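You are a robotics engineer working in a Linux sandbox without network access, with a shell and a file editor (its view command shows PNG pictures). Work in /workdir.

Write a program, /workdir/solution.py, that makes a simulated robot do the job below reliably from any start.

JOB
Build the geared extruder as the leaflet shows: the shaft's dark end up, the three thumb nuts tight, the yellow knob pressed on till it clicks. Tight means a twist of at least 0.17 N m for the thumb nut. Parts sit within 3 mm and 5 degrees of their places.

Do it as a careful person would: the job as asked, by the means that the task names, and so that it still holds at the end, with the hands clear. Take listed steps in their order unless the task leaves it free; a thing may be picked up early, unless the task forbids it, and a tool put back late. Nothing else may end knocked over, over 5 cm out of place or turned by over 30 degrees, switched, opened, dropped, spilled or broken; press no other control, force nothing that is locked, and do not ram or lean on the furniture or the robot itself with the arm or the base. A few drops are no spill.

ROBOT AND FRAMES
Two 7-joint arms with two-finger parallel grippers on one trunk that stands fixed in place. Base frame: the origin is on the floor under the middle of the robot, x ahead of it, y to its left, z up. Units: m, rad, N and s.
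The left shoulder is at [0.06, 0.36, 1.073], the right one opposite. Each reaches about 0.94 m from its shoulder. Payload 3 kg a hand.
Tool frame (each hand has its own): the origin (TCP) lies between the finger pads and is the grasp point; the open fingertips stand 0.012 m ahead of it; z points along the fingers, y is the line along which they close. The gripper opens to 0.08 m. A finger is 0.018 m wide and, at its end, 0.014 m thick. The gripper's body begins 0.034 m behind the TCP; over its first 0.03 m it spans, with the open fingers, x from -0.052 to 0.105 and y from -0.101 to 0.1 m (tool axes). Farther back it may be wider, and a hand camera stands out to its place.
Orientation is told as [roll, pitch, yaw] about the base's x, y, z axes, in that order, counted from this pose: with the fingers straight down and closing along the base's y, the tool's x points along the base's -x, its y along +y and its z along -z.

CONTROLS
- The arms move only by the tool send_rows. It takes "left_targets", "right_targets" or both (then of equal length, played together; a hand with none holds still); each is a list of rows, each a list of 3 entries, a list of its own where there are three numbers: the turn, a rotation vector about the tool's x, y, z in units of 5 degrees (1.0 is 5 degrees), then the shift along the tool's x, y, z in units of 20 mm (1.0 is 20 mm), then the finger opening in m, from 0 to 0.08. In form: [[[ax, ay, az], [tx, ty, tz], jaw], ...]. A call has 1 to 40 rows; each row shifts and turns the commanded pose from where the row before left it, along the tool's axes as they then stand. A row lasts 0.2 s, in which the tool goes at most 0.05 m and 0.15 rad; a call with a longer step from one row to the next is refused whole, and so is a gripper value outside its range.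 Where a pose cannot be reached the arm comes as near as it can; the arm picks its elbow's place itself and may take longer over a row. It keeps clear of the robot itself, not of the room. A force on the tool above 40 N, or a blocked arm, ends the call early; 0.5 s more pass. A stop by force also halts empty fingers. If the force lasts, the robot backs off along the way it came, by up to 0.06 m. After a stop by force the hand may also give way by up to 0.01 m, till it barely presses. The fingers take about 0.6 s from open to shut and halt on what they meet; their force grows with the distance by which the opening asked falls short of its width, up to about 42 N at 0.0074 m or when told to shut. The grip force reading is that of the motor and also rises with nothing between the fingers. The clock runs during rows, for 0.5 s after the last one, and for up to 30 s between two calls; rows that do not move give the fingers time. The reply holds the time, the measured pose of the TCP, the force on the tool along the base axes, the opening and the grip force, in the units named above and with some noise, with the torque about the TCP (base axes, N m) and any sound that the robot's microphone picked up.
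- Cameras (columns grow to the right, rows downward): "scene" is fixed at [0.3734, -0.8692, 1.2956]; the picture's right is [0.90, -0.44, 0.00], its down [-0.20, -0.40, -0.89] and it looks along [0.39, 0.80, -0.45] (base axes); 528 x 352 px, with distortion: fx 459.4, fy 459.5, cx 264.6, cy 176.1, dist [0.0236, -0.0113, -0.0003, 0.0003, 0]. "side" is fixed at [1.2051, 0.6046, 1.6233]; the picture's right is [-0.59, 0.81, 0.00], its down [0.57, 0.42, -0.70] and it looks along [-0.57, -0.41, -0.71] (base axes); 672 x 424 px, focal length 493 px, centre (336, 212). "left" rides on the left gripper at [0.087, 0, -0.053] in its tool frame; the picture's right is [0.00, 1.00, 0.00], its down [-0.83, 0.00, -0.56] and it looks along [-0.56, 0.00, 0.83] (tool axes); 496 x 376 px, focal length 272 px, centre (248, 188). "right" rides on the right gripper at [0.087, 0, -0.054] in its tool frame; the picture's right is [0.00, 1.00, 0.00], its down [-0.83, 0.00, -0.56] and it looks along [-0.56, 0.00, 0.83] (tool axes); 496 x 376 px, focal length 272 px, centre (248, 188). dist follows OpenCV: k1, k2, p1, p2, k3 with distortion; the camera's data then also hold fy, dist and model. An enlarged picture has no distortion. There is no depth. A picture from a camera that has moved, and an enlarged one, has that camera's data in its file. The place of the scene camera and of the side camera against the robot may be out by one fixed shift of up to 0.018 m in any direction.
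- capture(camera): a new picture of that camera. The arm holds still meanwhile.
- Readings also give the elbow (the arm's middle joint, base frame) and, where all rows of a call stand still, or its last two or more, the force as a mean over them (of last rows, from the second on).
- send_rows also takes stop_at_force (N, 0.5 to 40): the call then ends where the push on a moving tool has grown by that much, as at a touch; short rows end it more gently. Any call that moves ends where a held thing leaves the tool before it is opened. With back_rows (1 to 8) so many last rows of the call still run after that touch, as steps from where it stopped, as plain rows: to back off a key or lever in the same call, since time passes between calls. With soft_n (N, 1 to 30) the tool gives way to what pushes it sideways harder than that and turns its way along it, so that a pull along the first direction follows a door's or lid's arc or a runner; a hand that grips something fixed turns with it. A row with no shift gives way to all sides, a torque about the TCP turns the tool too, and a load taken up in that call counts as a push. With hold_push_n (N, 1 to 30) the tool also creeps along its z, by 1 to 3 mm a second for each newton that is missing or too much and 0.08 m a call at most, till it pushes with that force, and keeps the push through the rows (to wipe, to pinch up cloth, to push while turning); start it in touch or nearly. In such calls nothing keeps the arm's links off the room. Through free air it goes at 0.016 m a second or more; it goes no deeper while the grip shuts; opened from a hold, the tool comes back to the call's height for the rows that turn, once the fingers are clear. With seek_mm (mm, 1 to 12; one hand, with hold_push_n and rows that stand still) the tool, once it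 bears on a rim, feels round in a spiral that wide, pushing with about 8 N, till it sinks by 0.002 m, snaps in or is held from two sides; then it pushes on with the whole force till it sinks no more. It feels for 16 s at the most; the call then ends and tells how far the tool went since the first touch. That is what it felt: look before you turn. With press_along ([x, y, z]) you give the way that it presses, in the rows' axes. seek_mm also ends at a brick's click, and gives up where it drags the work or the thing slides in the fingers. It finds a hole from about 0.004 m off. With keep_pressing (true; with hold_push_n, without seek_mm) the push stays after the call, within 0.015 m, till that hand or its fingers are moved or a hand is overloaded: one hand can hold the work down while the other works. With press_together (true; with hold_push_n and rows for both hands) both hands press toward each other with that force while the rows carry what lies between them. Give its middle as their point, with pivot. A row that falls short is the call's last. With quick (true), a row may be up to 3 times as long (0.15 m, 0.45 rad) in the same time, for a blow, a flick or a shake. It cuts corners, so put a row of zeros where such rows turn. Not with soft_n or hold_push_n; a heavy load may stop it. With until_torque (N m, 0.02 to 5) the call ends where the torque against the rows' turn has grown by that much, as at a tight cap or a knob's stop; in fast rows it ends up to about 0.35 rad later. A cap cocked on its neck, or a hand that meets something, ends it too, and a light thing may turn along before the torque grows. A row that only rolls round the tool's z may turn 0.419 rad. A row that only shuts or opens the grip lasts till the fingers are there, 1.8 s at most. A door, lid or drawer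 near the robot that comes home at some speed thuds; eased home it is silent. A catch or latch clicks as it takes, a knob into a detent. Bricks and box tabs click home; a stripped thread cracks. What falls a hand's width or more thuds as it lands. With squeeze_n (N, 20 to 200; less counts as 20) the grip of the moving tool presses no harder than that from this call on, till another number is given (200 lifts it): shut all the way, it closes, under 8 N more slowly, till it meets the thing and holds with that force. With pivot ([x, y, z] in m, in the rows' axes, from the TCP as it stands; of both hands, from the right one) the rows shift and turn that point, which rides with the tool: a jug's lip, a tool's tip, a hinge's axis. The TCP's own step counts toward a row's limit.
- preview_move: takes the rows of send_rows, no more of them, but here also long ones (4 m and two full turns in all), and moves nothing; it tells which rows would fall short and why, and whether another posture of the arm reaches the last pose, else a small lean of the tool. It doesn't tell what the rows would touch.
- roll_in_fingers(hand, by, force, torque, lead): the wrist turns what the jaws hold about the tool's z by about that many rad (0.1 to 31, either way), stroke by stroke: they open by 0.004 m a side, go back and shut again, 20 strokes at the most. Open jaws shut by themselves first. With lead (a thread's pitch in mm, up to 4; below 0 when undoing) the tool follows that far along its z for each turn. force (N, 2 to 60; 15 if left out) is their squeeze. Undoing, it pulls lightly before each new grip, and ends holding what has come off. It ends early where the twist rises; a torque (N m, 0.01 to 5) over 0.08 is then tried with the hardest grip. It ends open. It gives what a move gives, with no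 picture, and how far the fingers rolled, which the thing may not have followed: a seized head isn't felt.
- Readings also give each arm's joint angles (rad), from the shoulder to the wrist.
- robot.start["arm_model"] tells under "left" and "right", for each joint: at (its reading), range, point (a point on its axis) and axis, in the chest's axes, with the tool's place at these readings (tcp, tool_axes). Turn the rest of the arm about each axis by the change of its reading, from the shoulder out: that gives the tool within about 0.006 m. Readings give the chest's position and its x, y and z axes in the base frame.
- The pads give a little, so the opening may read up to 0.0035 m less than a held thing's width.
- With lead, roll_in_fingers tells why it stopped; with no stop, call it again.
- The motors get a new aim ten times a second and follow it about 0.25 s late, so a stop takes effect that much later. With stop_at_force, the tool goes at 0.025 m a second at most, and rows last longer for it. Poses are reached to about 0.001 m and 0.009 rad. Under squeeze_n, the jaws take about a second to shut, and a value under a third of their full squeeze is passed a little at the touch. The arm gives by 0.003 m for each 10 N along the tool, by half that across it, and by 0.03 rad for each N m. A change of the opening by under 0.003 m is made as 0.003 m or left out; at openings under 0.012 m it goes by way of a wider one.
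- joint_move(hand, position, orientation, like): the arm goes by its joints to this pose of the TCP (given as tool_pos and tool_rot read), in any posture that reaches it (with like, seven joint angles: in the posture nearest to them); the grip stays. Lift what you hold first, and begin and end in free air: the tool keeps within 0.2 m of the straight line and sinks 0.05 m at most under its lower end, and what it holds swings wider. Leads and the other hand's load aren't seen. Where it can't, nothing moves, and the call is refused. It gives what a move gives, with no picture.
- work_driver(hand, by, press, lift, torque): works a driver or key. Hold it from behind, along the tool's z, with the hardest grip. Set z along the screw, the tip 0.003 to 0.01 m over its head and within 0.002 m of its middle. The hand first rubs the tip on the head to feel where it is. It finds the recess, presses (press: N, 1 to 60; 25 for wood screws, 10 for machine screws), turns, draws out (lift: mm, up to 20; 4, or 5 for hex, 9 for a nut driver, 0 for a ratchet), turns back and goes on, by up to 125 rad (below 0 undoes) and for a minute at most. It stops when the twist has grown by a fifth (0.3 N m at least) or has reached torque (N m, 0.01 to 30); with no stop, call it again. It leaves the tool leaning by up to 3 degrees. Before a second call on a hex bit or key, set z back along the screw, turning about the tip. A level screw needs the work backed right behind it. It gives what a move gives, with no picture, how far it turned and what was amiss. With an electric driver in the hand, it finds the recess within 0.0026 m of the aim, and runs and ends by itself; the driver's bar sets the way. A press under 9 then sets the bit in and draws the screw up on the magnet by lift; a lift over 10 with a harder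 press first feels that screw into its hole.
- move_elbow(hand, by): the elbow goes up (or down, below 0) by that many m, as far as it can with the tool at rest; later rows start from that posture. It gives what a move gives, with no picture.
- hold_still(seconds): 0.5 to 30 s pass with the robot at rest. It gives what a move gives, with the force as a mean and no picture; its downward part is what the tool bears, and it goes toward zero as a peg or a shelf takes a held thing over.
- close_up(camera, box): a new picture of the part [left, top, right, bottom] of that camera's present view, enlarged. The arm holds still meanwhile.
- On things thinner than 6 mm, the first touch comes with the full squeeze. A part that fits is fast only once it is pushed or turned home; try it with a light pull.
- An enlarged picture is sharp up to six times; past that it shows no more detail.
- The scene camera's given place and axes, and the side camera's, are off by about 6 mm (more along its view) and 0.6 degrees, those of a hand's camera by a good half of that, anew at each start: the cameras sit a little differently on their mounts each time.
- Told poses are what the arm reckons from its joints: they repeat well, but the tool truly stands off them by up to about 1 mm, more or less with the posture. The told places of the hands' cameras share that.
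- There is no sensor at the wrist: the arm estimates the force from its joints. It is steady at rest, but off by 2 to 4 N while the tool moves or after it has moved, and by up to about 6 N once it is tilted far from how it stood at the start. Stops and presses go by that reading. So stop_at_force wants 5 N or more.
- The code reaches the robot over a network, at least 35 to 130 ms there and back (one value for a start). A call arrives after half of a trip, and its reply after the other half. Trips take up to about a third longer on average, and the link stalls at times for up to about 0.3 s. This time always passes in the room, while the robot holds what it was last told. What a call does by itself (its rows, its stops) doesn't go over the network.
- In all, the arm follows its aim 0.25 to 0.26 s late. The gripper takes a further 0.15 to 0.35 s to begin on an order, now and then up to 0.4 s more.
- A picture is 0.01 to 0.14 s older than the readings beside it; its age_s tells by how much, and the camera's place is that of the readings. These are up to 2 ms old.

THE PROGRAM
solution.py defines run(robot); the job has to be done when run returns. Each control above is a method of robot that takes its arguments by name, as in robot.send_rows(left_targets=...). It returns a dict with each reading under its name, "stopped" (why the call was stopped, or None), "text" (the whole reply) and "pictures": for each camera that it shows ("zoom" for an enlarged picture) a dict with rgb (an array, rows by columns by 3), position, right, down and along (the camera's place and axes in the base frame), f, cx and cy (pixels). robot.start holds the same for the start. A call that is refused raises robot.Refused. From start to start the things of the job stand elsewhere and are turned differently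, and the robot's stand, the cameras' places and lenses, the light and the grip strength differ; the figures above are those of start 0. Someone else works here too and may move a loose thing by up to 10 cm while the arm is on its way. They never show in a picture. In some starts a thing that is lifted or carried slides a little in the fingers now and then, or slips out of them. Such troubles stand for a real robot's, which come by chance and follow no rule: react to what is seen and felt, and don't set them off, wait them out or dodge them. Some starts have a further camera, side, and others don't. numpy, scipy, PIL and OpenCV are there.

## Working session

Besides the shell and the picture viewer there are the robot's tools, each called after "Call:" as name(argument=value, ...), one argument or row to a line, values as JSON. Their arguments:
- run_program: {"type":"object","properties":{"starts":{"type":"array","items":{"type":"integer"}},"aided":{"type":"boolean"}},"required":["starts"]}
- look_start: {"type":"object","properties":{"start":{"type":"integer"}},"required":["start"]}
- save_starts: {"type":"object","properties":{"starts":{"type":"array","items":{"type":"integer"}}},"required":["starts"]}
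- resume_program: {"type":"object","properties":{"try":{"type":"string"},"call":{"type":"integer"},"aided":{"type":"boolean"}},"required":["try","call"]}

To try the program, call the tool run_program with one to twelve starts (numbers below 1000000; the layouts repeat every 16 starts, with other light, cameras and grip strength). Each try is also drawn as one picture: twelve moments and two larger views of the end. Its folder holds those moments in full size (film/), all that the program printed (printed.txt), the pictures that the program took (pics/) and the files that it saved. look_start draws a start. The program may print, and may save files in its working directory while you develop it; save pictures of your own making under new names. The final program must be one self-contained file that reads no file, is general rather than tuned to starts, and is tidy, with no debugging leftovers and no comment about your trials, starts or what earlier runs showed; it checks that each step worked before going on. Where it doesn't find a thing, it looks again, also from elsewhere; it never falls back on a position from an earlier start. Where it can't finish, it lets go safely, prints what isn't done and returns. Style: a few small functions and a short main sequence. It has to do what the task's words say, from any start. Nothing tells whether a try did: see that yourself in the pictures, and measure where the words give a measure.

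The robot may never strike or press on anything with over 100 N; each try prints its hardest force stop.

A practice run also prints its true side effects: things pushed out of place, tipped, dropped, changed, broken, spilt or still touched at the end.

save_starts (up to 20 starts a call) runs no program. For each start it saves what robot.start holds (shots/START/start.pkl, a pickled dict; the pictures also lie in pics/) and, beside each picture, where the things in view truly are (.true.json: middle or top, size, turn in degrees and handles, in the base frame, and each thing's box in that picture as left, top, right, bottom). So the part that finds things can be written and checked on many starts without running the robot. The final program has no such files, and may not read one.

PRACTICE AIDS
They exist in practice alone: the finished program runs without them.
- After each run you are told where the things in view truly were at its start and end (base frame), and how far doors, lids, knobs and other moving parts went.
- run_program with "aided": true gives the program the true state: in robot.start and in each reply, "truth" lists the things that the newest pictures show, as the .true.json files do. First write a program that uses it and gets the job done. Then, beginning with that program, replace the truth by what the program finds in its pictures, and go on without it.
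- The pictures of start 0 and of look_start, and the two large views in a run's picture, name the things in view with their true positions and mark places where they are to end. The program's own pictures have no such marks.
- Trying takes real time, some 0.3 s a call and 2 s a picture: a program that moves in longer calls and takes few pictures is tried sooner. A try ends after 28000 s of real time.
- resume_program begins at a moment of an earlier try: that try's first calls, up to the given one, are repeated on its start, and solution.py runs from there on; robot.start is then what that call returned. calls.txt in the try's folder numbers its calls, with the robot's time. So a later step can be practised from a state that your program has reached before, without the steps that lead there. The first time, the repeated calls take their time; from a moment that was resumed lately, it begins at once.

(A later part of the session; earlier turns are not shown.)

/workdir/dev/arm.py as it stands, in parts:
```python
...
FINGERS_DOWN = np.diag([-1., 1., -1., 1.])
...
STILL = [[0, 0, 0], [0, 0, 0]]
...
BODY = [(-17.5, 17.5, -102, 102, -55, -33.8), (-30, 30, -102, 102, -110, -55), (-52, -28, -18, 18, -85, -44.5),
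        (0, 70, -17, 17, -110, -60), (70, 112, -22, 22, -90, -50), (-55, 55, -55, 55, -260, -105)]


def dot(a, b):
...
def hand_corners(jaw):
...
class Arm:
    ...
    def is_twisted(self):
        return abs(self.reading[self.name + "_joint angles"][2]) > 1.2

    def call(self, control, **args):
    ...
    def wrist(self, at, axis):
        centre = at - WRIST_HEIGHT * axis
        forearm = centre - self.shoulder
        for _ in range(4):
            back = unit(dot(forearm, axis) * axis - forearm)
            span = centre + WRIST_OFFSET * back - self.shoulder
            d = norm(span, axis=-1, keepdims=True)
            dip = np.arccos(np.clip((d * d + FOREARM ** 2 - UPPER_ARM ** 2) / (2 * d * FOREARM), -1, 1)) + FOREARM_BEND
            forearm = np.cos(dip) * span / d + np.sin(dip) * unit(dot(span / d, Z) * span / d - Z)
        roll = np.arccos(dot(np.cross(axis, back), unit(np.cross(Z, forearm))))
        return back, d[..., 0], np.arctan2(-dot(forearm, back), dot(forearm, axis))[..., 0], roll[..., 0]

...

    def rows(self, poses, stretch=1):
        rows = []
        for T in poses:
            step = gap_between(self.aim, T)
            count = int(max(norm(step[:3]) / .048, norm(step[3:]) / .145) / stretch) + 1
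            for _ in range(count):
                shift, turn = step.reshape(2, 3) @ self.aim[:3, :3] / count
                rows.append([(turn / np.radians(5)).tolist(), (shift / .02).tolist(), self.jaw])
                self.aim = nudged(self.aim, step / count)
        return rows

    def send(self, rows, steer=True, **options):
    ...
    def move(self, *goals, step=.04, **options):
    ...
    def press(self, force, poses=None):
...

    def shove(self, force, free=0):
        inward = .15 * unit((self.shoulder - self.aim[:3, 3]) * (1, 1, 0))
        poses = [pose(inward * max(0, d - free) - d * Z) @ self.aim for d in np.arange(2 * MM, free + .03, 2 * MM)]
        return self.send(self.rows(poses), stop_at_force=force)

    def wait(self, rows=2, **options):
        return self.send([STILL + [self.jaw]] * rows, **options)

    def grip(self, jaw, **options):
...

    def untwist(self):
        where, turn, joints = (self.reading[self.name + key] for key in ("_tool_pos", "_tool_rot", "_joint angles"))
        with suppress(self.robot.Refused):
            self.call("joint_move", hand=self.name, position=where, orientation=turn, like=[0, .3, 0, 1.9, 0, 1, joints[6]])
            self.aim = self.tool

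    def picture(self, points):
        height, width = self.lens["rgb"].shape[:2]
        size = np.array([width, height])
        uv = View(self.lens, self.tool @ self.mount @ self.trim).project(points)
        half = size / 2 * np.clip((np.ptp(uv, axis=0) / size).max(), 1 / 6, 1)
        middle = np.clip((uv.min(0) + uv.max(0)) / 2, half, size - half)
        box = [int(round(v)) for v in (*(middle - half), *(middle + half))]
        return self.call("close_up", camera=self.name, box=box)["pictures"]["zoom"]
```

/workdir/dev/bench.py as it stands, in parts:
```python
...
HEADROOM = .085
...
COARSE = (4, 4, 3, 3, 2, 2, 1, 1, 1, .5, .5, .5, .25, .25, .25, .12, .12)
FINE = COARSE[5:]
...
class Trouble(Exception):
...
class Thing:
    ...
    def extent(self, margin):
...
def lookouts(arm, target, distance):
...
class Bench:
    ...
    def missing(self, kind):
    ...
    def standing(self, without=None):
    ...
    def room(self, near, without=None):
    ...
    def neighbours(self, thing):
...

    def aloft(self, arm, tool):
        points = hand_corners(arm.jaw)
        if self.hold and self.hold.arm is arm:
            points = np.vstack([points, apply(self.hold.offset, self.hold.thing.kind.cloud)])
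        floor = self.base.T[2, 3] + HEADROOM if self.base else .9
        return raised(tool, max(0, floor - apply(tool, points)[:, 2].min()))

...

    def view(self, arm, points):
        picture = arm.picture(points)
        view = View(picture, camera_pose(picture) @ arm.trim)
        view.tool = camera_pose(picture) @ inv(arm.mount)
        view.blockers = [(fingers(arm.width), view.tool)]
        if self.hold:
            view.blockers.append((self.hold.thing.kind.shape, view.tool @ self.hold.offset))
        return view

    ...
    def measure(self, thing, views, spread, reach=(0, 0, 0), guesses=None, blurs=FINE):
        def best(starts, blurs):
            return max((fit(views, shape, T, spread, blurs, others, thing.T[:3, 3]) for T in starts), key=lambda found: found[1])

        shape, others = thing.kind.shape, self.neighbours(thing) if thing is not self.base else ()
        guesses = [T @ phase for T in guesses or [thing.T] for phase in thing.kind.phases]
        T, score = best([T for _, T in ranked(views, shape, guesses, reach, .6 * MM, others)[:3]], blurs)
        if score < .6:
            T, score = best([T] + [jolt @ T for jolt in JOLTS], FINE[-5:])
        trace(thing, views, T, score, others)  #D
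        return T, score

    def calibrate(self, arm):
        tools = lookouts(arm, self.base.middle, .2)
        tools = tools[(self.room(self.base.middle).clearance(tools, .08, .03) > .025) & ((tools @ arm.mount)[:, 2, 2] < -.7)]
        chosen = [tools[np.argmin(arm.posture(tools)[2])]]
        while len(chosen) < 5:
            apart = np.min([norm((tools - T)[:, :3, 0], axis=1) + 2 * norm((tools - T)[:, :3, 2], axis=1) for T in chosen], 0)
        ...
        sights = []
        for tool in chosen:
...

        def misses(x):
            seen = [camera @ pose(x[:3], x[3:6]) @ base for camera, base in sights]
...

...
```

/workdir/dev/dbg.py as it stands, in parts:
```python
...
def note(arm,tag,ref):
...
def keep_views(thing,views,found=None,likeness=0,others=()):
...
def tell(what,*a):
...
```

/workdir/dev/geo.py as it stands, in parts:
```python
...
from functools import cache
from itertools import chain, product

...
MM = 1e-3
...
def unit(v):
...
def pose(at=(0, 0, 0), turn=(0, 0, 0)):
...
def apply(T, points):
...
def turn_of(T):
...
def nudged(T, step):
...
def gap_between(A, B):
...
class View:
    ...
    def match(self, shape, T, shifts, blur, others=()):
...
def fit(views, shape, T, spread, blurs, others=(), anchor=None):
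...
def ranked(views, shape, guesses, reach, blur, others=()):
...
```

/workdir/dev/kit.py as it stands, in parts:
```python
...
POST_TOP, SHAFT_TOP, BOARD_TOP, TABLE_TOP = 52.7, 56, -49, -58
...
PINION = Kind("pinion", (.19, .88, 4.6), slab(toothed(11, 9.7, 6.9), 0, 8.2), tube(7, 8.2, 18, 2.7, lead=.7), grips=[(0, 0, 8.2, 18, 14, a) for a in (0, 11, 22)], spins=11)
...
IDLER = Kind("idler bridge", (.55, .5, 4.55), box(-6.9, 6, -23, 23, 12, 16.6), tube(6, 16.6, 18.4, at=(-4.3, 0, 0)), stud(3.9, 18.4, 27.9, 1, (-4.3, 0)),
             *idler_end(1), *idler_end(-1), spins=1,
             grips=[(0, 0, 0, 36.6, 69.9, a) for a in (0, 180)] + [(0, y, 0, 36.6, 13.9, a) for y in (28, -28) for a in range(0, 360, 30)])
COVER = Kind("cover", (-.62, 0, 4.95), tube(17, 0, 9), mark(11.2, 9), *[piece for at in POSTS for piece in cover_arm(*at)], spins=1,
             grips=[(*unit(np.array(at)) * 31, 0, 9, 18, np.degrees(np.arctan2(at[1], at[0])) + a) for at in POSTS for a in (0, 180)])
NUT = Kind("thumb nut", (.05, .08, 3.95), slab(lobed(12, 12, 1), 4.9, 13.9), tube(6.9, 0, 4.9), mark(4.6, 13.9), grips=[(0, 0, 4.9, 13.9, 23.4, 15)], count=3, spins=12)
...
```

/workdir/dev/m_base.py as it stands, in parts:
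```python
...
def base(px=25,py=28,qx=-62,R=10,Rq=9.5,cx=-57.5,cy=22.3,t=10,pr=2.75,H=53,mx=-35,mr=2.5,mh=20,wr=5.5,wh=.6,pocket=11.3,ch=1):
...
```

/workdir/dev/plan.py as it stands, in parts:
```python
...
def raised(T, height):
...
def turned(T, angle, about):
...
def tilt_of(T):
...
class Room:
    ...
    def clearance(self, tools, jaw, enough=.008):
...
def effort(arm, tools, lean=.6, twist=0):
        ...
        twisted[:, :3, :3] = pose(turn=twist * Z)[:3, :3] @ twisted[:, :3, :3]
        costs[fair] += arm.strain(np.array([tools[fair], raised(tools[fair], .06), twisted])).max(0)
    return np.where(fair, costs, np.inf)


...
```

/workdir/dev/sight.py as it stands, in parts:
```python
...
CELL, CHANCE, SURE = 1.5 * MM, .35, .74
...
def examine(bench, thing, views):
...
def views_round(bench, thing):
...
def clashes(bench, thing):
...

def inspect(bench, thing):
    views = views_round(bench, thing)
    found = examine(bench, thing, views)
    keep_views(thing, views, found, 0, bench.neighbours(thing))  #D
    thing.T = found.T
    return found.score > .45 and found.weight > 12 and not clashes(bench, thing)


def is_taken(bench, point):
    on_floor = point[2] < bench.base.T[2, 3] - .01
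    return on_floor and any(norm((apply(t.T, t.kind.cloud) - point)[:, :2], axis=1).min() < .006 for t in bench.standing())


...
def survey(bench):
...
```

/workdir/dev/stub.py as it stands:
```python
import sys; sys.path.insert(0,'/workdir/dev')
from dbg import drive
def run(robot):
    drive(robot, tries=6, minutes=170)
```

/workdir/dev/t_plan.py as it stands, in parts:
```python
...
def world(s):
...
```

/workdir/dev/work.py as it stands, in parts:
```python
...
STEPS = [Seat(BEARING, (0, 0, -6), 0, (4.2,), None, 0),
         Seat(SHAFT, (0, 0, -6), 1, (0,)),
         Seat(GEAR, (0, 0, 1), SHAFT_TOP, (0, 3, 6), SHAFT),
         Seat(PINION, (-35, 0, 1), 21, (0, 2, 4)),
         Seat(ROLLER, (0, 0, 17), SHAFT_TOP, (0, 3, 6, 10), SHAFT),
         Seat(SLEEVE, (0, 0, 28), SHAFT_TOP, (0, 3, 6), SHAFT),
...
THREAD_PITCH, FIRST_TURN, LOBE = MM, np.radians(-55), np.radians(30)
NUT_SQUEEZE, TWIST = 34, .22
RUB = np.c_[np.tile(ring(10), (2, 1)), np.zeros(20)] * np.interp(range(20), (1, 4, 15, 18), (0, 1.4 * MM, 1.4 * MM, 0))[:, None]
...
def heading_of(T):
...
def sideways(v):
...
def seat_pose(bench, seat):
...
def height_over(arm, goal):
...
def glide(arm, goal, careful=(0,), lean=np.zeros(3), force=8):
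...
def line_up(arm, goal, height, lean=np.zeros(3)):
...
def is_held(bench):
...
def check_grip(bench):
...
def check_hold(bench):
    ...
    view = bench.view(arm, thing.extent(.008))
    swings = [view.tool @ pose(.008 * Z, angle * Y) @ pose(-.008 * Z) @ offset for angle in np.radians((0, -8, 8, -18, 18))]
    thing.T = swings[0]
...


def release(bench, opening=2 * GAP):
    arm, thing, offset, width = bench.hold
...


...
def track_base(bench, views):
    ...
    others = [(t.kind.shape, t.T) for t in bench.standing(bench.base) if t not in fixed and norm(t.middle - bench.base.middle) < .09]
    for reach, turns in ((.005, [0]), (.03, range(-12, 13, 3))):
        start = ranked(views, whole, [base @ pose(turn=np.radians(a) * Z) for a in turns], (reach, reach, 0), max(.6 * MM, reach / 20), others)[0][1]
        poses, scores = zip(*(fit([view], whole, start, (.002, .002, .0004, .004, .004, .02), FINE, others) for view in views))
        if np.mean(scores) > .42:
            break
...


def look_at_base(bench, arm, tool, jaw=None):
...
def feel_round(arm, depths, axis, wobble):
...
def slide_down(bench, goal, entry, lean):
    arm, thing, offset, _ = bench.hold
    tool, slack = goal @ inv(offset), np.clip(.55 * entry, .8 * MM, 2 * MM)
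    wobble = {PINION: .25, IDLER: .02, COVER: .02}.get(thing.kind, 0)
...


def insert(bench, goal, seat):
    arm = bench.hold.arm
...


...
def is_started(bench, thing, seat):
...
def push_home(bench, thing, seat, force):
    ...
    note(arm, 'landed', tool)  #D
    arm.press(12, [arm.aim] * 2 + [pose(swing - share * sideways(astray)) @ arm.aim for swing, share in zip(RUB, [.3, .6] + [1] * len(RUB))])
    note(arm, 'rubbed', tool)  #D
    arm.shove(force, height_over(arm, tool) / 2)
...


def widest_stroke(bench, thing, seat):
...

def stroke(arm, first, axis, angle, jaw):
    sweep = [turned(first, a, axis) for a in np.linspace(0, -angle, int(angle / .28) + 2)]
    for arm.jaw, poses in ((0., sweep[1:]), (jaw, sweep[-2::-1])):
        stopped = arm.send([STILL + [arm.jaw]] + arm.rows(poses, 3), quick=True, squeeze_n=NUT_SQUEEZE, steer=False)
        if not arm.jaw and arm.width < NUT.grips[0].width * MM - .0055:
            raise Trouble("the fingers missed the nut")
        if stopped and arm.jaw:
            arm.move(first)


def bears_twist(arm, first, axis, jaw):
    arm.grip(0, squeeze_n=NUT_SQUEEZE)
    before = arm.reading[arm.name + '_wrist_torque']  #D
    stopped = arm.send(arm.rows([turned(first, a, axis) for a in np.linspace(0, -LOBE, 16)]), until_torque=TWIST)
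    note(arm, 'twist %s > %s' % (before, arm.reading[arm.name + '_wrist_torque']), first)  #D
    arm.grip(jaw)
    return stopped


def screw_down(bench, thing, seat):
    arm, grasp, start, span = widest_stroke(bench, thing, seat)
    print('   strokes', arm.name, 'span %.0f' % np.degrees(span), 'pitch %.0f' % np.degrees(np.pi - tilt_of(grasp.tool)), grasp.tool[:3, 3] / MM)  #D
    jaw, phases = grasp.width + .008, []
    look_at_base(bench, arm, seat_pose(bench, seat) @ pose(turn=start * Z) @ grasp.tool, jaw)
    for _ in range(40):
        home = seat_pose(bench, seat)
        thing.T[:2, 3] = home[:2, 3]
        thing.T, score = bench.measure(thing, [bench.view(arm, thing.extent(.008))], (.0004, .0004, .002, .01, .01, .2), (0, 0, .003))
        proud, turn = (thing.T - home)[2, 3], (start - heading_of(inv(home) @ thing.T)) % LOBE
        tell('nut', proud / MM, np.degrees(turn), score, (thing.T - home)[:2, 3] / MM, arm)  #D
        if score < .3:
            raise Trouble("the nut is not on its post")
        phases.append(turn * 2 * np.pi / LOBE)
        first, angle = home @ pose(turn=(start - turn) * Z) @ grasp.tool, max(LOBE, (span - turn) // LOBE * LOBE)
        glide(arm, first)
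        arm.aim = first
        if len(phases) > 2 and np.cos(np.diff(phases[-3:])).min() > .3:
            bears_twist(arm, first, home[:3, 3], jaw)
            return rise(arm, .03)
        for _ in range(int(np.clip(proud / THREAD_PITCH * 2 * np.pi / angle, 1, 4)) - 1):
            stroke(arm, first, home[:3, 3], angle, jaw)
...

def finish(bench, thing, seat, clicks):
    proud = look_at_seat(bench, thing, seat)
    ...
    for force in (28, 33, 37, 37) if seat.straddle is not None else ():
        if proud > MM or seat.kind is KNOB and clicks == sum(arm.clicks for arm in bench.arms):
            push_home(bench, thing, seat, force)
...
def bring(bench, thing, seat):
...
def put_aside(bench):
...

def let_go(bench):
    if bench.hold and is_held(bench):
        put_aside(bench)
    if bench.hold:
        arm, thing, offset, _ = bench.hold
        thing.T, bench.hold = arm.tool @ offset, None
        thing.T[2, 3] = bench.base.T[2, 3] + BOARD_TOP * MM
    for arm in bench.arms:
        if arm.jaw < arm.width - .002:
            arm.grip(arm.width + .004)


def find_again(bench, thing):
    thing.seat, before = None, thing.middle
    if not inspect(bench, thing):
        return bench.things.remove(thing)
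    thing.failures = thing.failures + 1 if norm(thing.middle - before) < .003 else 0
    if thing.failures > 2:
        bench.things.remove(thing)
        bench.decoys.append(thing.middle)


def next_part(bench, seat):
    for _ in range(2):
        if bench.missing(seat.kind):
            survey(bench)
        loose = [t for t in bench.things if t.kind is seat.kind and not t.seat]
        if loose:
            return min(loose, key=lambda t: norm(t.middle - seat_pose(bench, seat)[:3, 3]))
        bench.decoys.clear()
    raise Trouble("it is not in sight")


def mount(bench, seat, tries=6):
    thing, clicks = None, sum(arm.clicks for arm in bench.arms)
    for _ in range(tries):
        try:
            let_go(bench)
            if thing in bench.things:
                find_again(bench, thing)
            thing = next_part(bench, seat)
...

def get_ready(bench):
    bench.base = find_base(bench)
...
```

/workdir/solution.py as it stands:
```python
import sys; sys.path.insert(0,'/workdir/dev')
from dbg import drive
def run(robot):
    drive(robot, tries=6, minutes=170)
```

```bash
cd /workdir/dev; python3 - <<'E'
def sub(p,a,b):
    s=open(p).read(); assert s.count(a)==1,(p,a,s.count(a)); open(p,'w').write(s.replace(a,b))
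def between(p,a,b,new):
    s=open(p).read(); i=s.index(a); j=s.index(b,i); open(p,'w').write(s[:i]+new+s[j:])

sub('arm.py','''(-55, 55, -55, 55, -260, -105)]
''','''(-55, 55, -55, 55, -260, -105)]
Posture = namedtuple("Posture", "stretch roll bend spin")
''')
sub('arm.py','''        return abs(self.reading[self.name + "_joint angles"][2]) > 1.2
''','''        joints = self.reading[self.name + "_joint angles"]
        return abs(joints[2]) > (1.2 if self.jaw else 1.7) or abs(joints[6] - self.posture(self.tool).spin) > 1.5
''')
between('arm.py','        roll = np.arccos(dot(np.cross(axis','    def rows(self','''        return forearm, back, d

    def posture(self, T):
        x, y, axis, at = np.moveaxis(T[..., :3, :], -1, 0)
        forearm, back, stretch = self.wrist(at, axis)
        across = unit(np.cross(Z, forearm))
        roll = np.arctan2(dot(axis, across), dot(axis, np.cross(across, forearm)))
        bend = np.arctan2(-dot(forearm, back), dot(forearm, axis))
        spin = (self.side * np.arctan2(dot(back, y), dot(back, x)) + 3.93) % (2 * np.pi) - 3.93
        return Posture(*np.array([stretch, roll, bend, spin])[..., 0])

    def strain(self, T):
        stretch, roll, bend, spin = self.posture(T)
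        over = np.array([(stretch - .68) / .034, (abs(roll) - 1.3) / 1.1, (.55 - bend) / .27, (abs(spin + .785) - 2.1) / .4]).clip(0)
        return np.where(over.max(0) < 1, (over ** 2).sum(0), np.inf)

    def posed(self, at, axis, spin):
        back = self.wrist(np.asarray(at, float), axis)[1]
        return pose(at, np.c_[back, np.cross(axis, back), axis]) @ pose(turn=-self.side * spin * Z)

    def path(self, A, B, step):
        start, end = (np.array([T[:3, 3], self.wrist(T[:3, 3], T[:3, 2])[0], self.posture(T)[1:]]) for T in (A, B))
        gap, swing = gap_between(A, B), (end - start)[2]
        straight = max(norm(gap[3:]), abs(swing[0])) < .5
        count = max(norm(gap[:3]) / step, norm(gap[3:] if straight else swing) / min(.4, 5 * step))
        shares = np.linspace(0, 1, int(count) + 2)[1:]
        if straight:
            return [nudged(A, s * gap) for s in shares]
        poses = []
        for at, forearm, (roll, bend, spin) in start + shares[:, None, None] * (end - start):
            wrist = pose(turn=roll * unit(forearm)) @ pose(turn=bend * unit(np.cross(Z, forearm)))
            poses.append(self.posed(at, apply(wrist, unit(forearm)), spin))
        return poses

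''')
between('arm.py','    def shove(self','    def wait(self','''    def braced(self, T, force):
        outward = unit((T[:3, 3] - self.shoulder) * (1, 1, 0))
        return nudged(T, force * np.r_[-.09 * MM * outward, .0004 * np.cross(Z, outward)])

    def shove(self, force, free=0):
        depths = np.arange(2 * MM, free + .03, 2 * MM)
        poses = [self.braced(pose(-d * Z) @ self.aim, np.clip((d - free) / (.3 * MM), 0, force + 8)) for d in depths]
        return self.send(self.rows(poses), stop_at_force=force)

''')
between('arm.py','    def untwist(self','    def picture(self','''    def untwist(self, T):
        turn = Rotation.from_matrix((T @ FINGERS_DOWN)[:3, :3]).as_euler("xyz")
        like = [0, .3, 0, 1.9, 0, 1, float(self.posture(T).spin)]
        with suppress(self.robot.Refused):
            self.call("joint_move", hand=self.name, position=T[:3, 3].tolist(), orientation=turn.tolist(), like=like)
            self.aim = self.tool

''')

between('bench.py','    def aloft(self','    def view(self','''    def aloft(self, arm, tool, extra=0):
        points, floor = apply(tool, hand_corners(arm.jaw)), self.base.T[2, 3] + HEADROOM if self.base else .9
        if self.hold and self.hold.arm is arm:
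            points = np.vstack([points, apply(tool @ self.hold.offset, self.hold.thing.kind.cloud)])
            tops = [apply(t.T, t.kind.cloud)[:, 2].max() for t in self.standing(self.base) if not t.seat]
            low = max([self.base.T[2, 3] - .025, *tops]) + .018
            floor = np.interp(norm((points - self.base.middle)[:, :2], axis=1), (.12, .19), (max(low, floor), low))
        return raised(tool, max(0, (floor + extra - points[:, 2]).max()))

    def fly(self, arm, goal, jaw=None):
        step, pace = (.02, 1) if self.hold else (.06, 3)
        way = [self.aloft(arm, T) for T in [arm.aim, *arm.path(self.aloft(arm, arm.aim), self.aloft(arm, goal), step)]]
        rise, drop = (arm.path(A, B, min(step, .04)) if norm(A - B) > .005 else [] for A, B in ((arm.aim, way[0]), (way[-1], goal)))
        rows = arm.rows(rise + way[:1], pace)
        arm.jaw = jaw or arm.jaw
        stopped = arm.send(rows + arm.rows(way[1:] + way[-1:] * bool(drop) + drop + [goal] * 3, pace), quick=pace > 1)
        if stopped:
            raise Trouble(stopped)

    def park(self, arm):
        rest = arm.posed([.62, .55 * arm.side, 1.02], -Z, np.clip(arm.posture(arm.tool).spin, -2.4, .8))
        if arm.is_twisted:
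            print('   twisted', arm.reading[arm.name + '_joint angles'])  #D
            self.fly(arm, self.aloft(arm, arm.aim, .08))
            arm.untwist(rest)
        if arm.side * arm.tool[1, 3] < .5 or arm.tool[0, 3] > .65:
            self.fly(arm, rest)

    def travel(self, arm, goal, jaw=None):
        for other in self.arms:
            if other is not arm or arm.is_twisted:
                self.park(other)
        self.arm = arm
        self.fly(arm, goal, jaw)

''')
sub('bench.py','''ranked(views, shape, guesses, reach, .6 * MM, others)''','''ranked(views, shape, guesses, reach, max(.6 * MM, reach[0] / 12), others)''')
between('bench.py','    def calibrate(self','        def misses(x)','''    def base_sights(self, arm):
        tools = lookouts(arm, self.base.middle, .2)
        tools = tools[(self.room(self.base.middle).clearance(tools, .08, .03) > .025) & ((tools @ arm.mount)[:, 2, 2] < -.7)]
        chosen = [tools[np.argmin(arm.posture(tools).spin)]]
        while len(chosen) < 12:
            apart = np.min([norm((tools - T)[:, :3, 0], axis=1) + 2 * norm((tools - T)[:, :3, 2], axis=1) for T in chosen], 0)
            chosen.append(tools[np.argmax(apart - .2 * arm.strain(tools))])
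        chosen[:5] = sorted(chosen[:5], key=lambda T: arm.posture(T).spin, reverse=bool(arm.posture(arm.tool).spin > -.8))
        for tool in chosen:
            self.travel(arm, tool)
            view = self.view(arm, self.base.extent(.01))
            T, score = self.measure(self.base, [view], (.006, .03), (.024, .024, 0), blurs=COARSE)
            if score > .5:
                yield view.T, inv(view.T) @ T

    def calibrate(self, arm):
        sights = list(islice(self.base_sights(arm), 5))
        if len(sights) < 3:
            raise Trouble("the %s camera does not make out the base" % arm.name)

''')
sub('geo.py','import chain, product','import chain, islice, product')
sub('plan.py','raised(tools[fair], .06), twisted','raised(tools[fair], .1), twisted')

between('sight.py','def inspect(bench','def is_taken','''def inspect(bench, thing):
    for _ in range(3):
        before, views = thing.middle, views_round(bench, thing)
        found = examine(bench, thing, views)
        keep_views(thing, views, found, 0, bench.neighbours(thing))  #D
        thing.T = found.T
        if found.score < CHANCE or norm(thing.middle - before) < .006:
            break
    return found.score > .54 and found.weight > 12 and not clashes(bench, thing)


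''')

between('work.py','    swings = [view.tool','def release(','''    thing.T, lean = view.tool @ offset, .003 if thing.kind.reversible or thing.kind is NUT else .015
    slides = [raised(thing.T, h * MM) for h in (-7, -4, -1, 1)]
    T, score = bench.measure(thing, [view], (.0004, .0004, .0004, lean, lean, .1), (.0015,) * 3, slides)
    print('   in hand', (inv(view.tool) @ T - offset)[:3, 3] / MM, np.degrees(turn_of(inv(view.tool) @ T @ inv(offset))))  #D
    if score > .2:
        thing.T, bench.hold = T, bench.hold._replace(offset=inv(view.tool) @ T)


''')
between('work.py','    for reach, turns in ((.005','        if np.mean(scores) > .42','''    searches = (((.005, .005, 0), [0], (.002, .002, .0004, .004, .004, .02), FINE),
                ((.03, .03, .0035), range(-12, 13, 3), (.003, .03), COARSE[4:]))
    for reach, turns, spread, blurs in searches:
        guesses = [base @ pose(turn=np.radians(a) * Z) for a in turns]
        start = ranked(views, whole, guesses, reach, max(.6 * MM, reach[0] / 18), others)[0][1]
        poses, scores = zip(*(fit([view], whole, start, spread, blurs, others) for view in views))
''')
between('work.py','    tool, slack = goal @ inv(offset)','def insert(','''    tool, slack = goal @ inv(offset), 3.5 * MM if thing.kind is NUT else np.clip(.55 * entry, .8 * MM, 2 * MM)
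    wobble = {PINION: .25, IDLER: .02, COVER: .02}.get(thing.kind, 0)
    line_up(arm, tool, entry, lean)
    for _ in range(4):
        glide(arm, raised(tool, -.4 * MM), (0, entry), lean)
        note(arm, 'slid', tool)  #D
        check_grip(bench)
        depths = np.maximum(arm.tool[2, 3] - 3 * MM, tool[2, 3] + slack * np.array([.6, .6, 1, 1, 1, 1, 1]))
        if arm.tool[2, 3] > depths[0] and not feel_round(arm, depths, goal[:3, 3], wobble) or height_over(arm, tool) < slack:
            break
        tool = pose(-(Z + lean) * height_over(arm, tool)) @ arm.tool
    return height_over(arm, tool) < max(slack, entry - 5 * MM)


''')
sub('work.py','''    arm.press(12, [arm.aim] * 2 + [pose(swing - share * sideways(astray)) @ arm.aim for swing, share in zip(RUB, [.3, .6] + [1] * len(RUB))])
''','''    rub = [arm.braced(pose(swing - share * sideways(astray)) @ arm.aim, 11 * share) for swing, share in zip(RUB, [.3, .6] + [1] * len(RUB))]
    arm.press(12, [arm.aim] * 2 + rub)
''')
between('work.py','def stroke(arm','def finish(','''def stroke(arm, first, axis, angle, jaw):
    sweep = [turned(first, a, axis) for a in np.linspace(0, -angle, int(angle / .28) + 2)]
    arm.aim = pose(.7 * (arm.tool - arm.aim)[:3, 3]) @ arm.aim
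    centring = arm.rows(sweep[:1], 3)
    for arm.jaw, before, poses in ((0., centring, sweep[1:]), (jaw, [], sweep[-2::-1])):
        stopped = arm.send(before + [STILL + [arm.jaw]] + arm.rows(poses, 3), quick=True, squeeze_n=NUT_SQUEEZE, steer=False)
        if not arm.jaw and arm.width < NUT.grips[0].width * MM - .0055:
            raise Trouble("the fingers missed the nut")
        if stopped and arm.jaw:
            arm.move(first)
    note(arm, 'stroked', first)  #D


def screw_down(bench, thing, seat):
    arm, grasp, start, span = widest_stroke(bench, thing, seat)
    print('   strokes', arm.name, 'span %.0f' % np.degrees(span), 'pitch %.0f' % np.degrees(np.pi - tilt_of(grasp.tool)), grasp.tool[:3, 3] / MM)  #D
    jaw, phases = grasp.width + .008, []
    look_at_base(bench, arm, seat_pose(bench, seat) @ pose(turn=start * Z) @ grasp.tool, jaw)
    for _ in range(30):
        home = seat_pose(bench, seat)
        thing.T[:2, 3] = home[:2, 3]
        thing.T, score = bench.measure(thing, [bench.view(arm, thing.extent(.008))], (.0004, .0004, .002, .01, .01, .2), (0, 0, .003))
        proud, turn = (thing.T - home)[2, 3], (start - heading_of(inv(home) @ thing.T)) % LOBE
        tell('nut', proud / MM, np.degrees(turn), score, (thing.T - home)[:2, 3] / MM, arm)  #D
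        if score < .3:
            raise Trouble("the nut is not on its post")
        phases.append(turn * 2 * np.pi / LOBE)
        if len(phases) > 2 and np.cos(np.diff(phases[-3:])).min() > .5:
            return rise(arm, .03)
        first, angle = home @ pose(turn=(start - turn) * Z) @ grasp.tool, max(LOBE, (span - turn) // LOBE * LOBE)
        if glide(arm, first) and height_over(arm, first) > 3 * MM:
            raise Trouble("the fingers cannot get round the nut")
        for _ in range(int(np.clip(proud / THREAD_PITCH * 2 * np.pi / angle, 1, 4)) - 1):
            stroke(arm, first, home[:3, 3], angle, jaw)
            del phases[:-1]
        stroke(arm, first, home[:3, 3], max(1.5 * LOBE, angle - LOBE / 2), jaw)
        track_base(bench, [bench.view(arm, bench.base.extent(.004))])
    raise Trouble("the nut turns without getting tight")


''')
sub('work.py','if proud > MM or seat.kind','if proud > 1.25 * MM or seat.kind')
between('work.py','def let_go(bench','def get_ready(','''def let_go(bench):
    if bench.hold and is_held(bench):
        with suppress(Trouble):
            put_aside(bench)
    if bench.hold:
        arm, thing, offset, _ = bench.hold
        drop = bench.base.T[2, 3] + BOARD_TOP * MM - apply(arm.tool @ offset, thing.kind.cloud)[:, 2].min()
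        if is_held(bench):
            arm.move(raised(arm.aim, drop - .01), step=.004, stop_at_force=8)
            release(bench)
        else:
            thing.T, bench.hold = raised(arm.tool @ offset, drop if drop < -.03 else 0), None
    for arm in bench.arms:
        if arm.jaw < arm.width - .002:
            arm.grip(arm.width + .006)


def find_again(bench, thing):
    thing.seat, before = None, thing.middle
    if not inspect(bench, thing):
        return bench.things.remove(thing)
    thing.failures = thing.failures + 1 if norm(thing.middle - before) < .003 else 0
    if thing.failures > 2:
        bench.things.remove(thing)
        bench.decoys.append(thing.middle)


def next_part(bench, seat):
    for _ in range(3):
        if bench.missing(seat.kind):
            survey(bench)
        loose = [t for t in bench.things if t.kind is seat.kind and not t.seat]
        if loose:
            return min(loose, key=lambda t: norm(t.middle - seat_pose(bench, seat)[:3, 3]))
        bench.decoys.clear()


def mount(bench, seat, tries=8):
    thing, clicks = None, sum(arm.clicks for arm in bench.arms)
    for _ in range(tries):
        try:
            let_go(bench)
            if thing in bench.things:
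                track_base(bench, views_round(bench, bench.base))
                find_again(bench, thing)
            thing = next_part(bench, seat)
            if not thing:
                break
            if not is_started(bench, thing, seat):
                bring(bench, thing, seat)
            return finish(bench, thing, seat, clicks)
        except Trouble as trouble:
            print("The %s: %s." % (seat.kind.name, trouble))
    raise Trouble("the %s %s" % (seat.kind.name, "could not be mounted" if thing else "is not in sight"))


''')
E
python3 t_plan.py odd 5 11 13 6 15 12 3 2 1 0 14 | grep -v costs | sed 's/  */ /g; s/ call.*//; s/ tcp.* post//'
```

```text
layout 5 [795. -15. 798.]
pinion staging right cost 9.5 g 3.7 tilt 104>23 lean 52>29 w14 [0.55, -2.05, 0.58, -0.52] [0.55, 0.98, 0.58, -2.08]
pinion direct left cost 2.1 g 1.4 tilt 0>0 lean 8>8 w14 [0.63, -0.01, 0.59, -0.06] [0.7, -0.09, 0.95, -0.63]
idler bridge direct right cost 3.2 g 0.9 tilt 48>0 lean 27>22 w70 [0.66, -0.61, 0.93, -0.8] [0.69, 0.45, 0.94, -1.48]
thumb nut direct right cost 6.3 g 4.2 tilt 41>0 lean 29>12 w23 [0.7, 0.6, 0.69, -1.25] [0.64, -0.06, 0.69, -2.93]
layout 11 [795. -65. 798.]
pinion staging right cost 9.9 g 3.7 tilt 105>23 lean 53>29 w14 [0.54, -2.26, 0.55, -0.43] [0.55, 0.98, 0.58, -2.09]
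pinion direct right cost 2.4 g 1.4 tilt 0>0 lean 8>8 w14 [0.56, 0.26, 0.58, -1.78] [0.7, 0.11, 0.95, -0.75]
idler bridge direct right cost 3.8 g 1.1 tilt 47>0 lean 39>8 w70 [0.59, 1.45, 0.36, 0.67] [0.69, 0.16, 0.99, -1.33]
layout 13 [795. 35. 798.]
pinion staging right cost 9.6 g 3.7 tilt 106>23 lean 54>29 w14 [0.61, -1.59, 0.76, -0.75] [0.61, 0.9, 0.54, -1.77]
pinion direct left cost 1.8 g 1.2 tilt 0>0 lean 4>4 w14 [0.58, -0.11, 0.65, -2.06] [0.69, -0.05, 0.98, -0.66]
thumb nut staging right cost 6.9 g 1.7 tilt 17>0 lean 35>52 w23 [0.71, -0.33, 0.38, -2.65] [0.64, -0.74, 1.4, -0.61]
thumb nut direct left cost 1.3 g 0.9 tilt 0>0 lean 4>4 w23 [0.68, 0.02, 0.81, 0.2] [0.69, 0.02, 1.0, 0.21]
thumb nut staging right cost 17.8 g 4.7 tilt 47>12 lean 28>50 w23 [0.71, -0.21, 0.49, -1.89] [0.6, -0.92, 1.18, -0.66]
thumb nut direct left cost 1.2 g 0.9 tilt 0>0 lean 4>4 w23 [0.68, 0.04, 0.82, 0.48] [0.68, 0.01, 0.97, 0.09]
layout 6 [795. -15. 798.]
long spacer direct left cost 5.7 g 2.0 tilt 90>0 lean 46>44 w14 [0.68, 1.18, 0.67, -1.27] [0.66, -1.11, 0.71, -1.85]
idler bridge direct right cost 5.2 g 0.7 tilt 74>0 lean 12>62 w70 [0.6, -0.09, 0.42, 0.32] [0.69, 1.29, 1.11, 1.03]
thumb nut direct right cost 6.0 g 1.6 tilt 58>0 lean 6>52 w23 [0.53, -0.06, 0.38, 0.26] [0.69, 0.97, 1.27, 1.1]
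thumb nut direct right cost 2.8 g 1.0 tilt 62>0 lean 40>22 w23 [0.64, 0.81, 1.07, 0.86] [0.68, 0.18, 0.64, -0.42]
layout 15 [ 795. -115. 798.]
long spacer direct left cost 5.8 g 2.0 tilt 90>0 lean 46>44 w14 [0.69, 1.15, 0.66, -1.34] [0.68, -1.08, 0.53, -1.62]
thumb nut direct right cost 1.8 g 1.1 tilt 16>0 lean 8>8 w23 [0.58, 0.24, 0.63, 1.27] [0.68, 0.07, 0.93, -0.44]
knob direct right cost 2.7 g 2.2 tilt 7>0 lean 1>8 w25 [0.62, 0.01, 0.71, -0.43] [0.67, -0.12, 0.91, 0.79]
layout 12 [795. -15. 798.]
pinion staging right cost 9.2 g 3.7 tilt 103>23 lean 51>29 w14 [0.66, -1.64, 0.45, -0.9] [0.65, 0.77, 0.57, -1.53]
pinion direct left cost 2.1 g 1.4 tilt 0>0 lean 8>8 w14 [0.57, -0.09, 0.73, -2.75] [0.7, -0.09, 0.95, -0.63]
layout 3 [795. 85. 798.]
idler bridge direct right cost 4.7 g 0.8 tilt 48>0 lean 14>36 w70 [0.59, -0.32, 0.43, -1.59] [0.71, 0.7, 0.98, -1.51]
thumb nut staging right cost 19.1 g 3.2 tilt 180>105 lean 52>23 w23 [0.63, 1.13, 1.06, 0.78] [0.66, 0.17, 1.22, -2.81]
thumb nut direct right cost 6.3 g 1.1 tilt 90>0 lean 54>36 w23 [0.54, -2.29, 0.57, -0.4] [0.71, 0.68, 1.18, -1.69]
layout 2 [ 795. -115. 798.]
large gear direct right cost 6.5 g 3.3 tilt 6>0 lean 30>29 w20 [0.71, -0.34, 0.55, -2.33] [0.69, -0.59, 1.07, -1.29]
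idler bridge direct right cost 3.1 g 0.9 tilt 48>0 lean 27>22 w70 [0.55, -0.82, 0.65, -0.66] [0.67, 0.48, 0.91, -1.64]
layout 1 [ 795. -115. 798.]
large gear direct left cost 6.3 g 3.5 tilt 7>0 lean 29>36 w20 [0.68, 0.64, 0.57, 1.28] [0.7, -0.58, 0.51, -0.93]
idler bridge direct right cost 3.4 g 0.9 tilt 50>0 lean 6>44 w70 [0.52, -0.05, 0.37, 0.23] [0.67, 0.94, 1.02, 1.15]
layout 0 [795. -15. 798.]
large gear direct left cost 3.5 g 2.2 tilt 7>0 lean 1>8 w20 [0.68, 0.03, 0.92, -1.25] [0.71, 0.04, 1.0, -2.87]
knob direct left cost 3.6 g 1.6 tilt 59>0 lean 23>36 w25 [0.65, 0.53, 0.49, 1.11] [0.67, 0.79, 0.73, -1.66]
layout 14 [795. -15. 798.]
knob direct left cost 3.3 g 1.7 tilt 54>0 lean 25>29 w25 [0.63, 0.69, 0.6, -1.56] [0.68, 0.58, 0.78, 1.3]
```

```bash
cd /workdir/dev; cat > ed.py <<'E'
def sub(p,a,b):
    s=open(p).read(); assert s.count(a)==1,(p,a,s.count(a)); open(p,'w').write(s.replace(a,b))
def between(p,a,b,new):
    s=open(p).read(); i=s.index(a); j=s.index(b,i) if b else len(s); open(p,'w').write(s[:i]+new+s[j:])
E
python3 - <<'E'
from ed import *
sub('work.py','''            del phases[:-1]
''','')
sub('work.py','''        phases.append(turn * 2 * np.pi / LOBE)
        if len(phases) > 2 and np.cos(np.diff(phases[-3:])).min() > .5:
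''','''        seen.append((turn * 2 * np.pi / LOBE, proud))
        turns, rises = np.diff(seen[-3:], axis=0).T
        if len(seen) > 2 and np.cos(turns).min() > .3 and rises.sum() > -.5 * MM:
''')
sub('work.py','jaw, phases = grasp','jaw, seen = grasp')
E
cat > t_path.py <<'E'
from t_plan import *
np.set_printoptions(precision=2)
b=world(6); rng=np.random.default_rng(0); worst=[]
def rnd(arm):
    while 1:
        T=b.aloft(arm,pose([rng.uniform(.62,.9),rng.uniform(-.25,.5)*arm.side,.8],rng.uniform(0,6.28)*Z)@pose(turn=rng.uniform(-1.1,1.1)*Y)@FINGERS_DOWN)
        if arm.strain(T)<np.inf: return T
for k in range(400):
    arm=b.arms[k%2]; A,B=rnd(arm),rnd(arm); P=np.array([A]+[b.aloft(arm,T) for T in arm.path(A,B,.06)]); p=arm.posture(P)
    worst.append((norm(P[-1]-B),p.stretch.max(),-p.bend.min(),abs(np.diff(p.spin)).max(),abs(np.diff(p.roll)).max(),max(norm(gap_between(a,c)[3:]) for a,c in zip(P,P[1:])),(np.pi-tilt_of(P)).max()-(np.pi-tilt_of(P[[0,-1]])).max(),max(apply(T,hand_corners(.08))[:,0].max() for T in P)))
print(np.max(worst,0),np.percentile(worst,95,axis=0))
E
python3 t_path.py
```

```text
[ 0.14  0.73 -0.24  0.31  0.33  0.5   0.1   0.98] [ 0.    0.71 -0.35  0.3   0.28  0.42  0.    0.96]
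```

```bash
cd /workdir/dev; python3 - <<'E'
from ed import *
sub('arm.py','bend = np.arctan2(-dot(forearm, back), dot(forearm, axis))','bend = np.arccos(dot(forearm, axis).clip(-1, 1))')
E
python3 t_path.py
cat > main.py <<'E'
from work import *


def stand_back(bench):
    with suppress(Trouble):
        let_go(bench)
    for arm in bench.arms:
        with suppress(Trouble):
            bench.park(arm)


def run(robot):
    bench, left = Bench(robot), list(STEPS)
    try:
        get_ready(bench)
        while left:
            mount(bench, left[0])
            left.pop(0)
        print("The extruder is built.")
    except (Trouble, robot.Refused) as trouble:
        print("Stopped: %s. Not mounted: %s." % (trouble, ", ".join(seat.kind.name for seat in left)))
    stand_back(bench)
E
cat > build.py <<'E'
import re,sys
mods='geo arm kit plan bench sight work main'.split(); parts=[]
for m in mods:
    L=[l for l in open('/workdir/dev/%s.py'%m).read().splitlines() if not l.endswith('#D') and not re.match(r'from (%s) import \*'%'|'.join(mods),l)]
    parts.append('\n'.join(L).strip('\n'))
open(sys.argv[1],'w').write('\n\n\n'.join(parts)+'\n')
E
python3 build.py /tmp/sol.py; wc /tmp/sol.py; python3 -c "
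import sys; sys.path.insert(0,'/tmp'); import sol"; python3 -m pyflakes /tmp/sol.py 2>&1 | head; sed -i 's/tries=6/tries=8/' stub.py; cp stub.py ../solution.py; df -h /workdir | tail -1
```

```text
[ 0.    0.73 -0.1   0.31  0.53  2.09  0.14  0.98] [ 0.    0.71 -0.33  0.3   0.29  0.44  0.    0.95]
 1523  9318 71165 /tmp/sol.py
python3.13: No module named pyflakes
/dev/vda        252G  4.2G   78G   6% /
```

```bash
cd /workdir/dev; python3 - <<'E'
from ed import *
sub('arm.py','bend = np.arccos(dot(forearm, axis).clip(-1, 1))','bend = np.arctan2(-dot(forearm, back), dot(forearm, axis))')
sub('arm.py','in start + shares[:, None, None]','in start + shares[:-1, None, None]')
sub('arm.py','''unit(forearm)), spin))
        return poses
''','''unit(forearm)), spin))
        return poses + [B]
''')
E
python3 t_path.py; python3 - <<'E'
import ast,builtins,sys
sys.path.insert(0,'/tmp')
import subprocess; subprocess.run('python3 /workdir/dev/build.py /tmp/sol.py',shell=True)
src=open('/tmp/sol.py').read(); import symtable, sol
def walk(t):
    for s in t.get_symbols():
        if s.is_global() and s.is_referenced() and not hasattr(sol,s.get_name()) and not hasattr(builtins,s.get_name()): print('undefined',s.get_name(),t.get_name())
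    for c in t.get_children(): walk(c)
walk(symtable.symtable(src,'s','exec'))
import re
for n in dir(sol):
    if not n.startswith('__') and len(re.findall(r'\b%s\b'%n,src))<2: print('unused',n)
E
```

```text
[ 0.    0.73 -0.24  0.31  0.33  0.5   0.1   0.98] [ 0.    0.71 -0.35  0.3   0.28  0.42  0.    0.96]
undefined x top
undefined y top
undefined at top
undefined a top
undefined piece top
undefined r top
undefined h top
undefined sign top
undefined p top
undefined axis top
undefined side top
undefined pitch top
undefined roll top
unused TWIST
unused run
```

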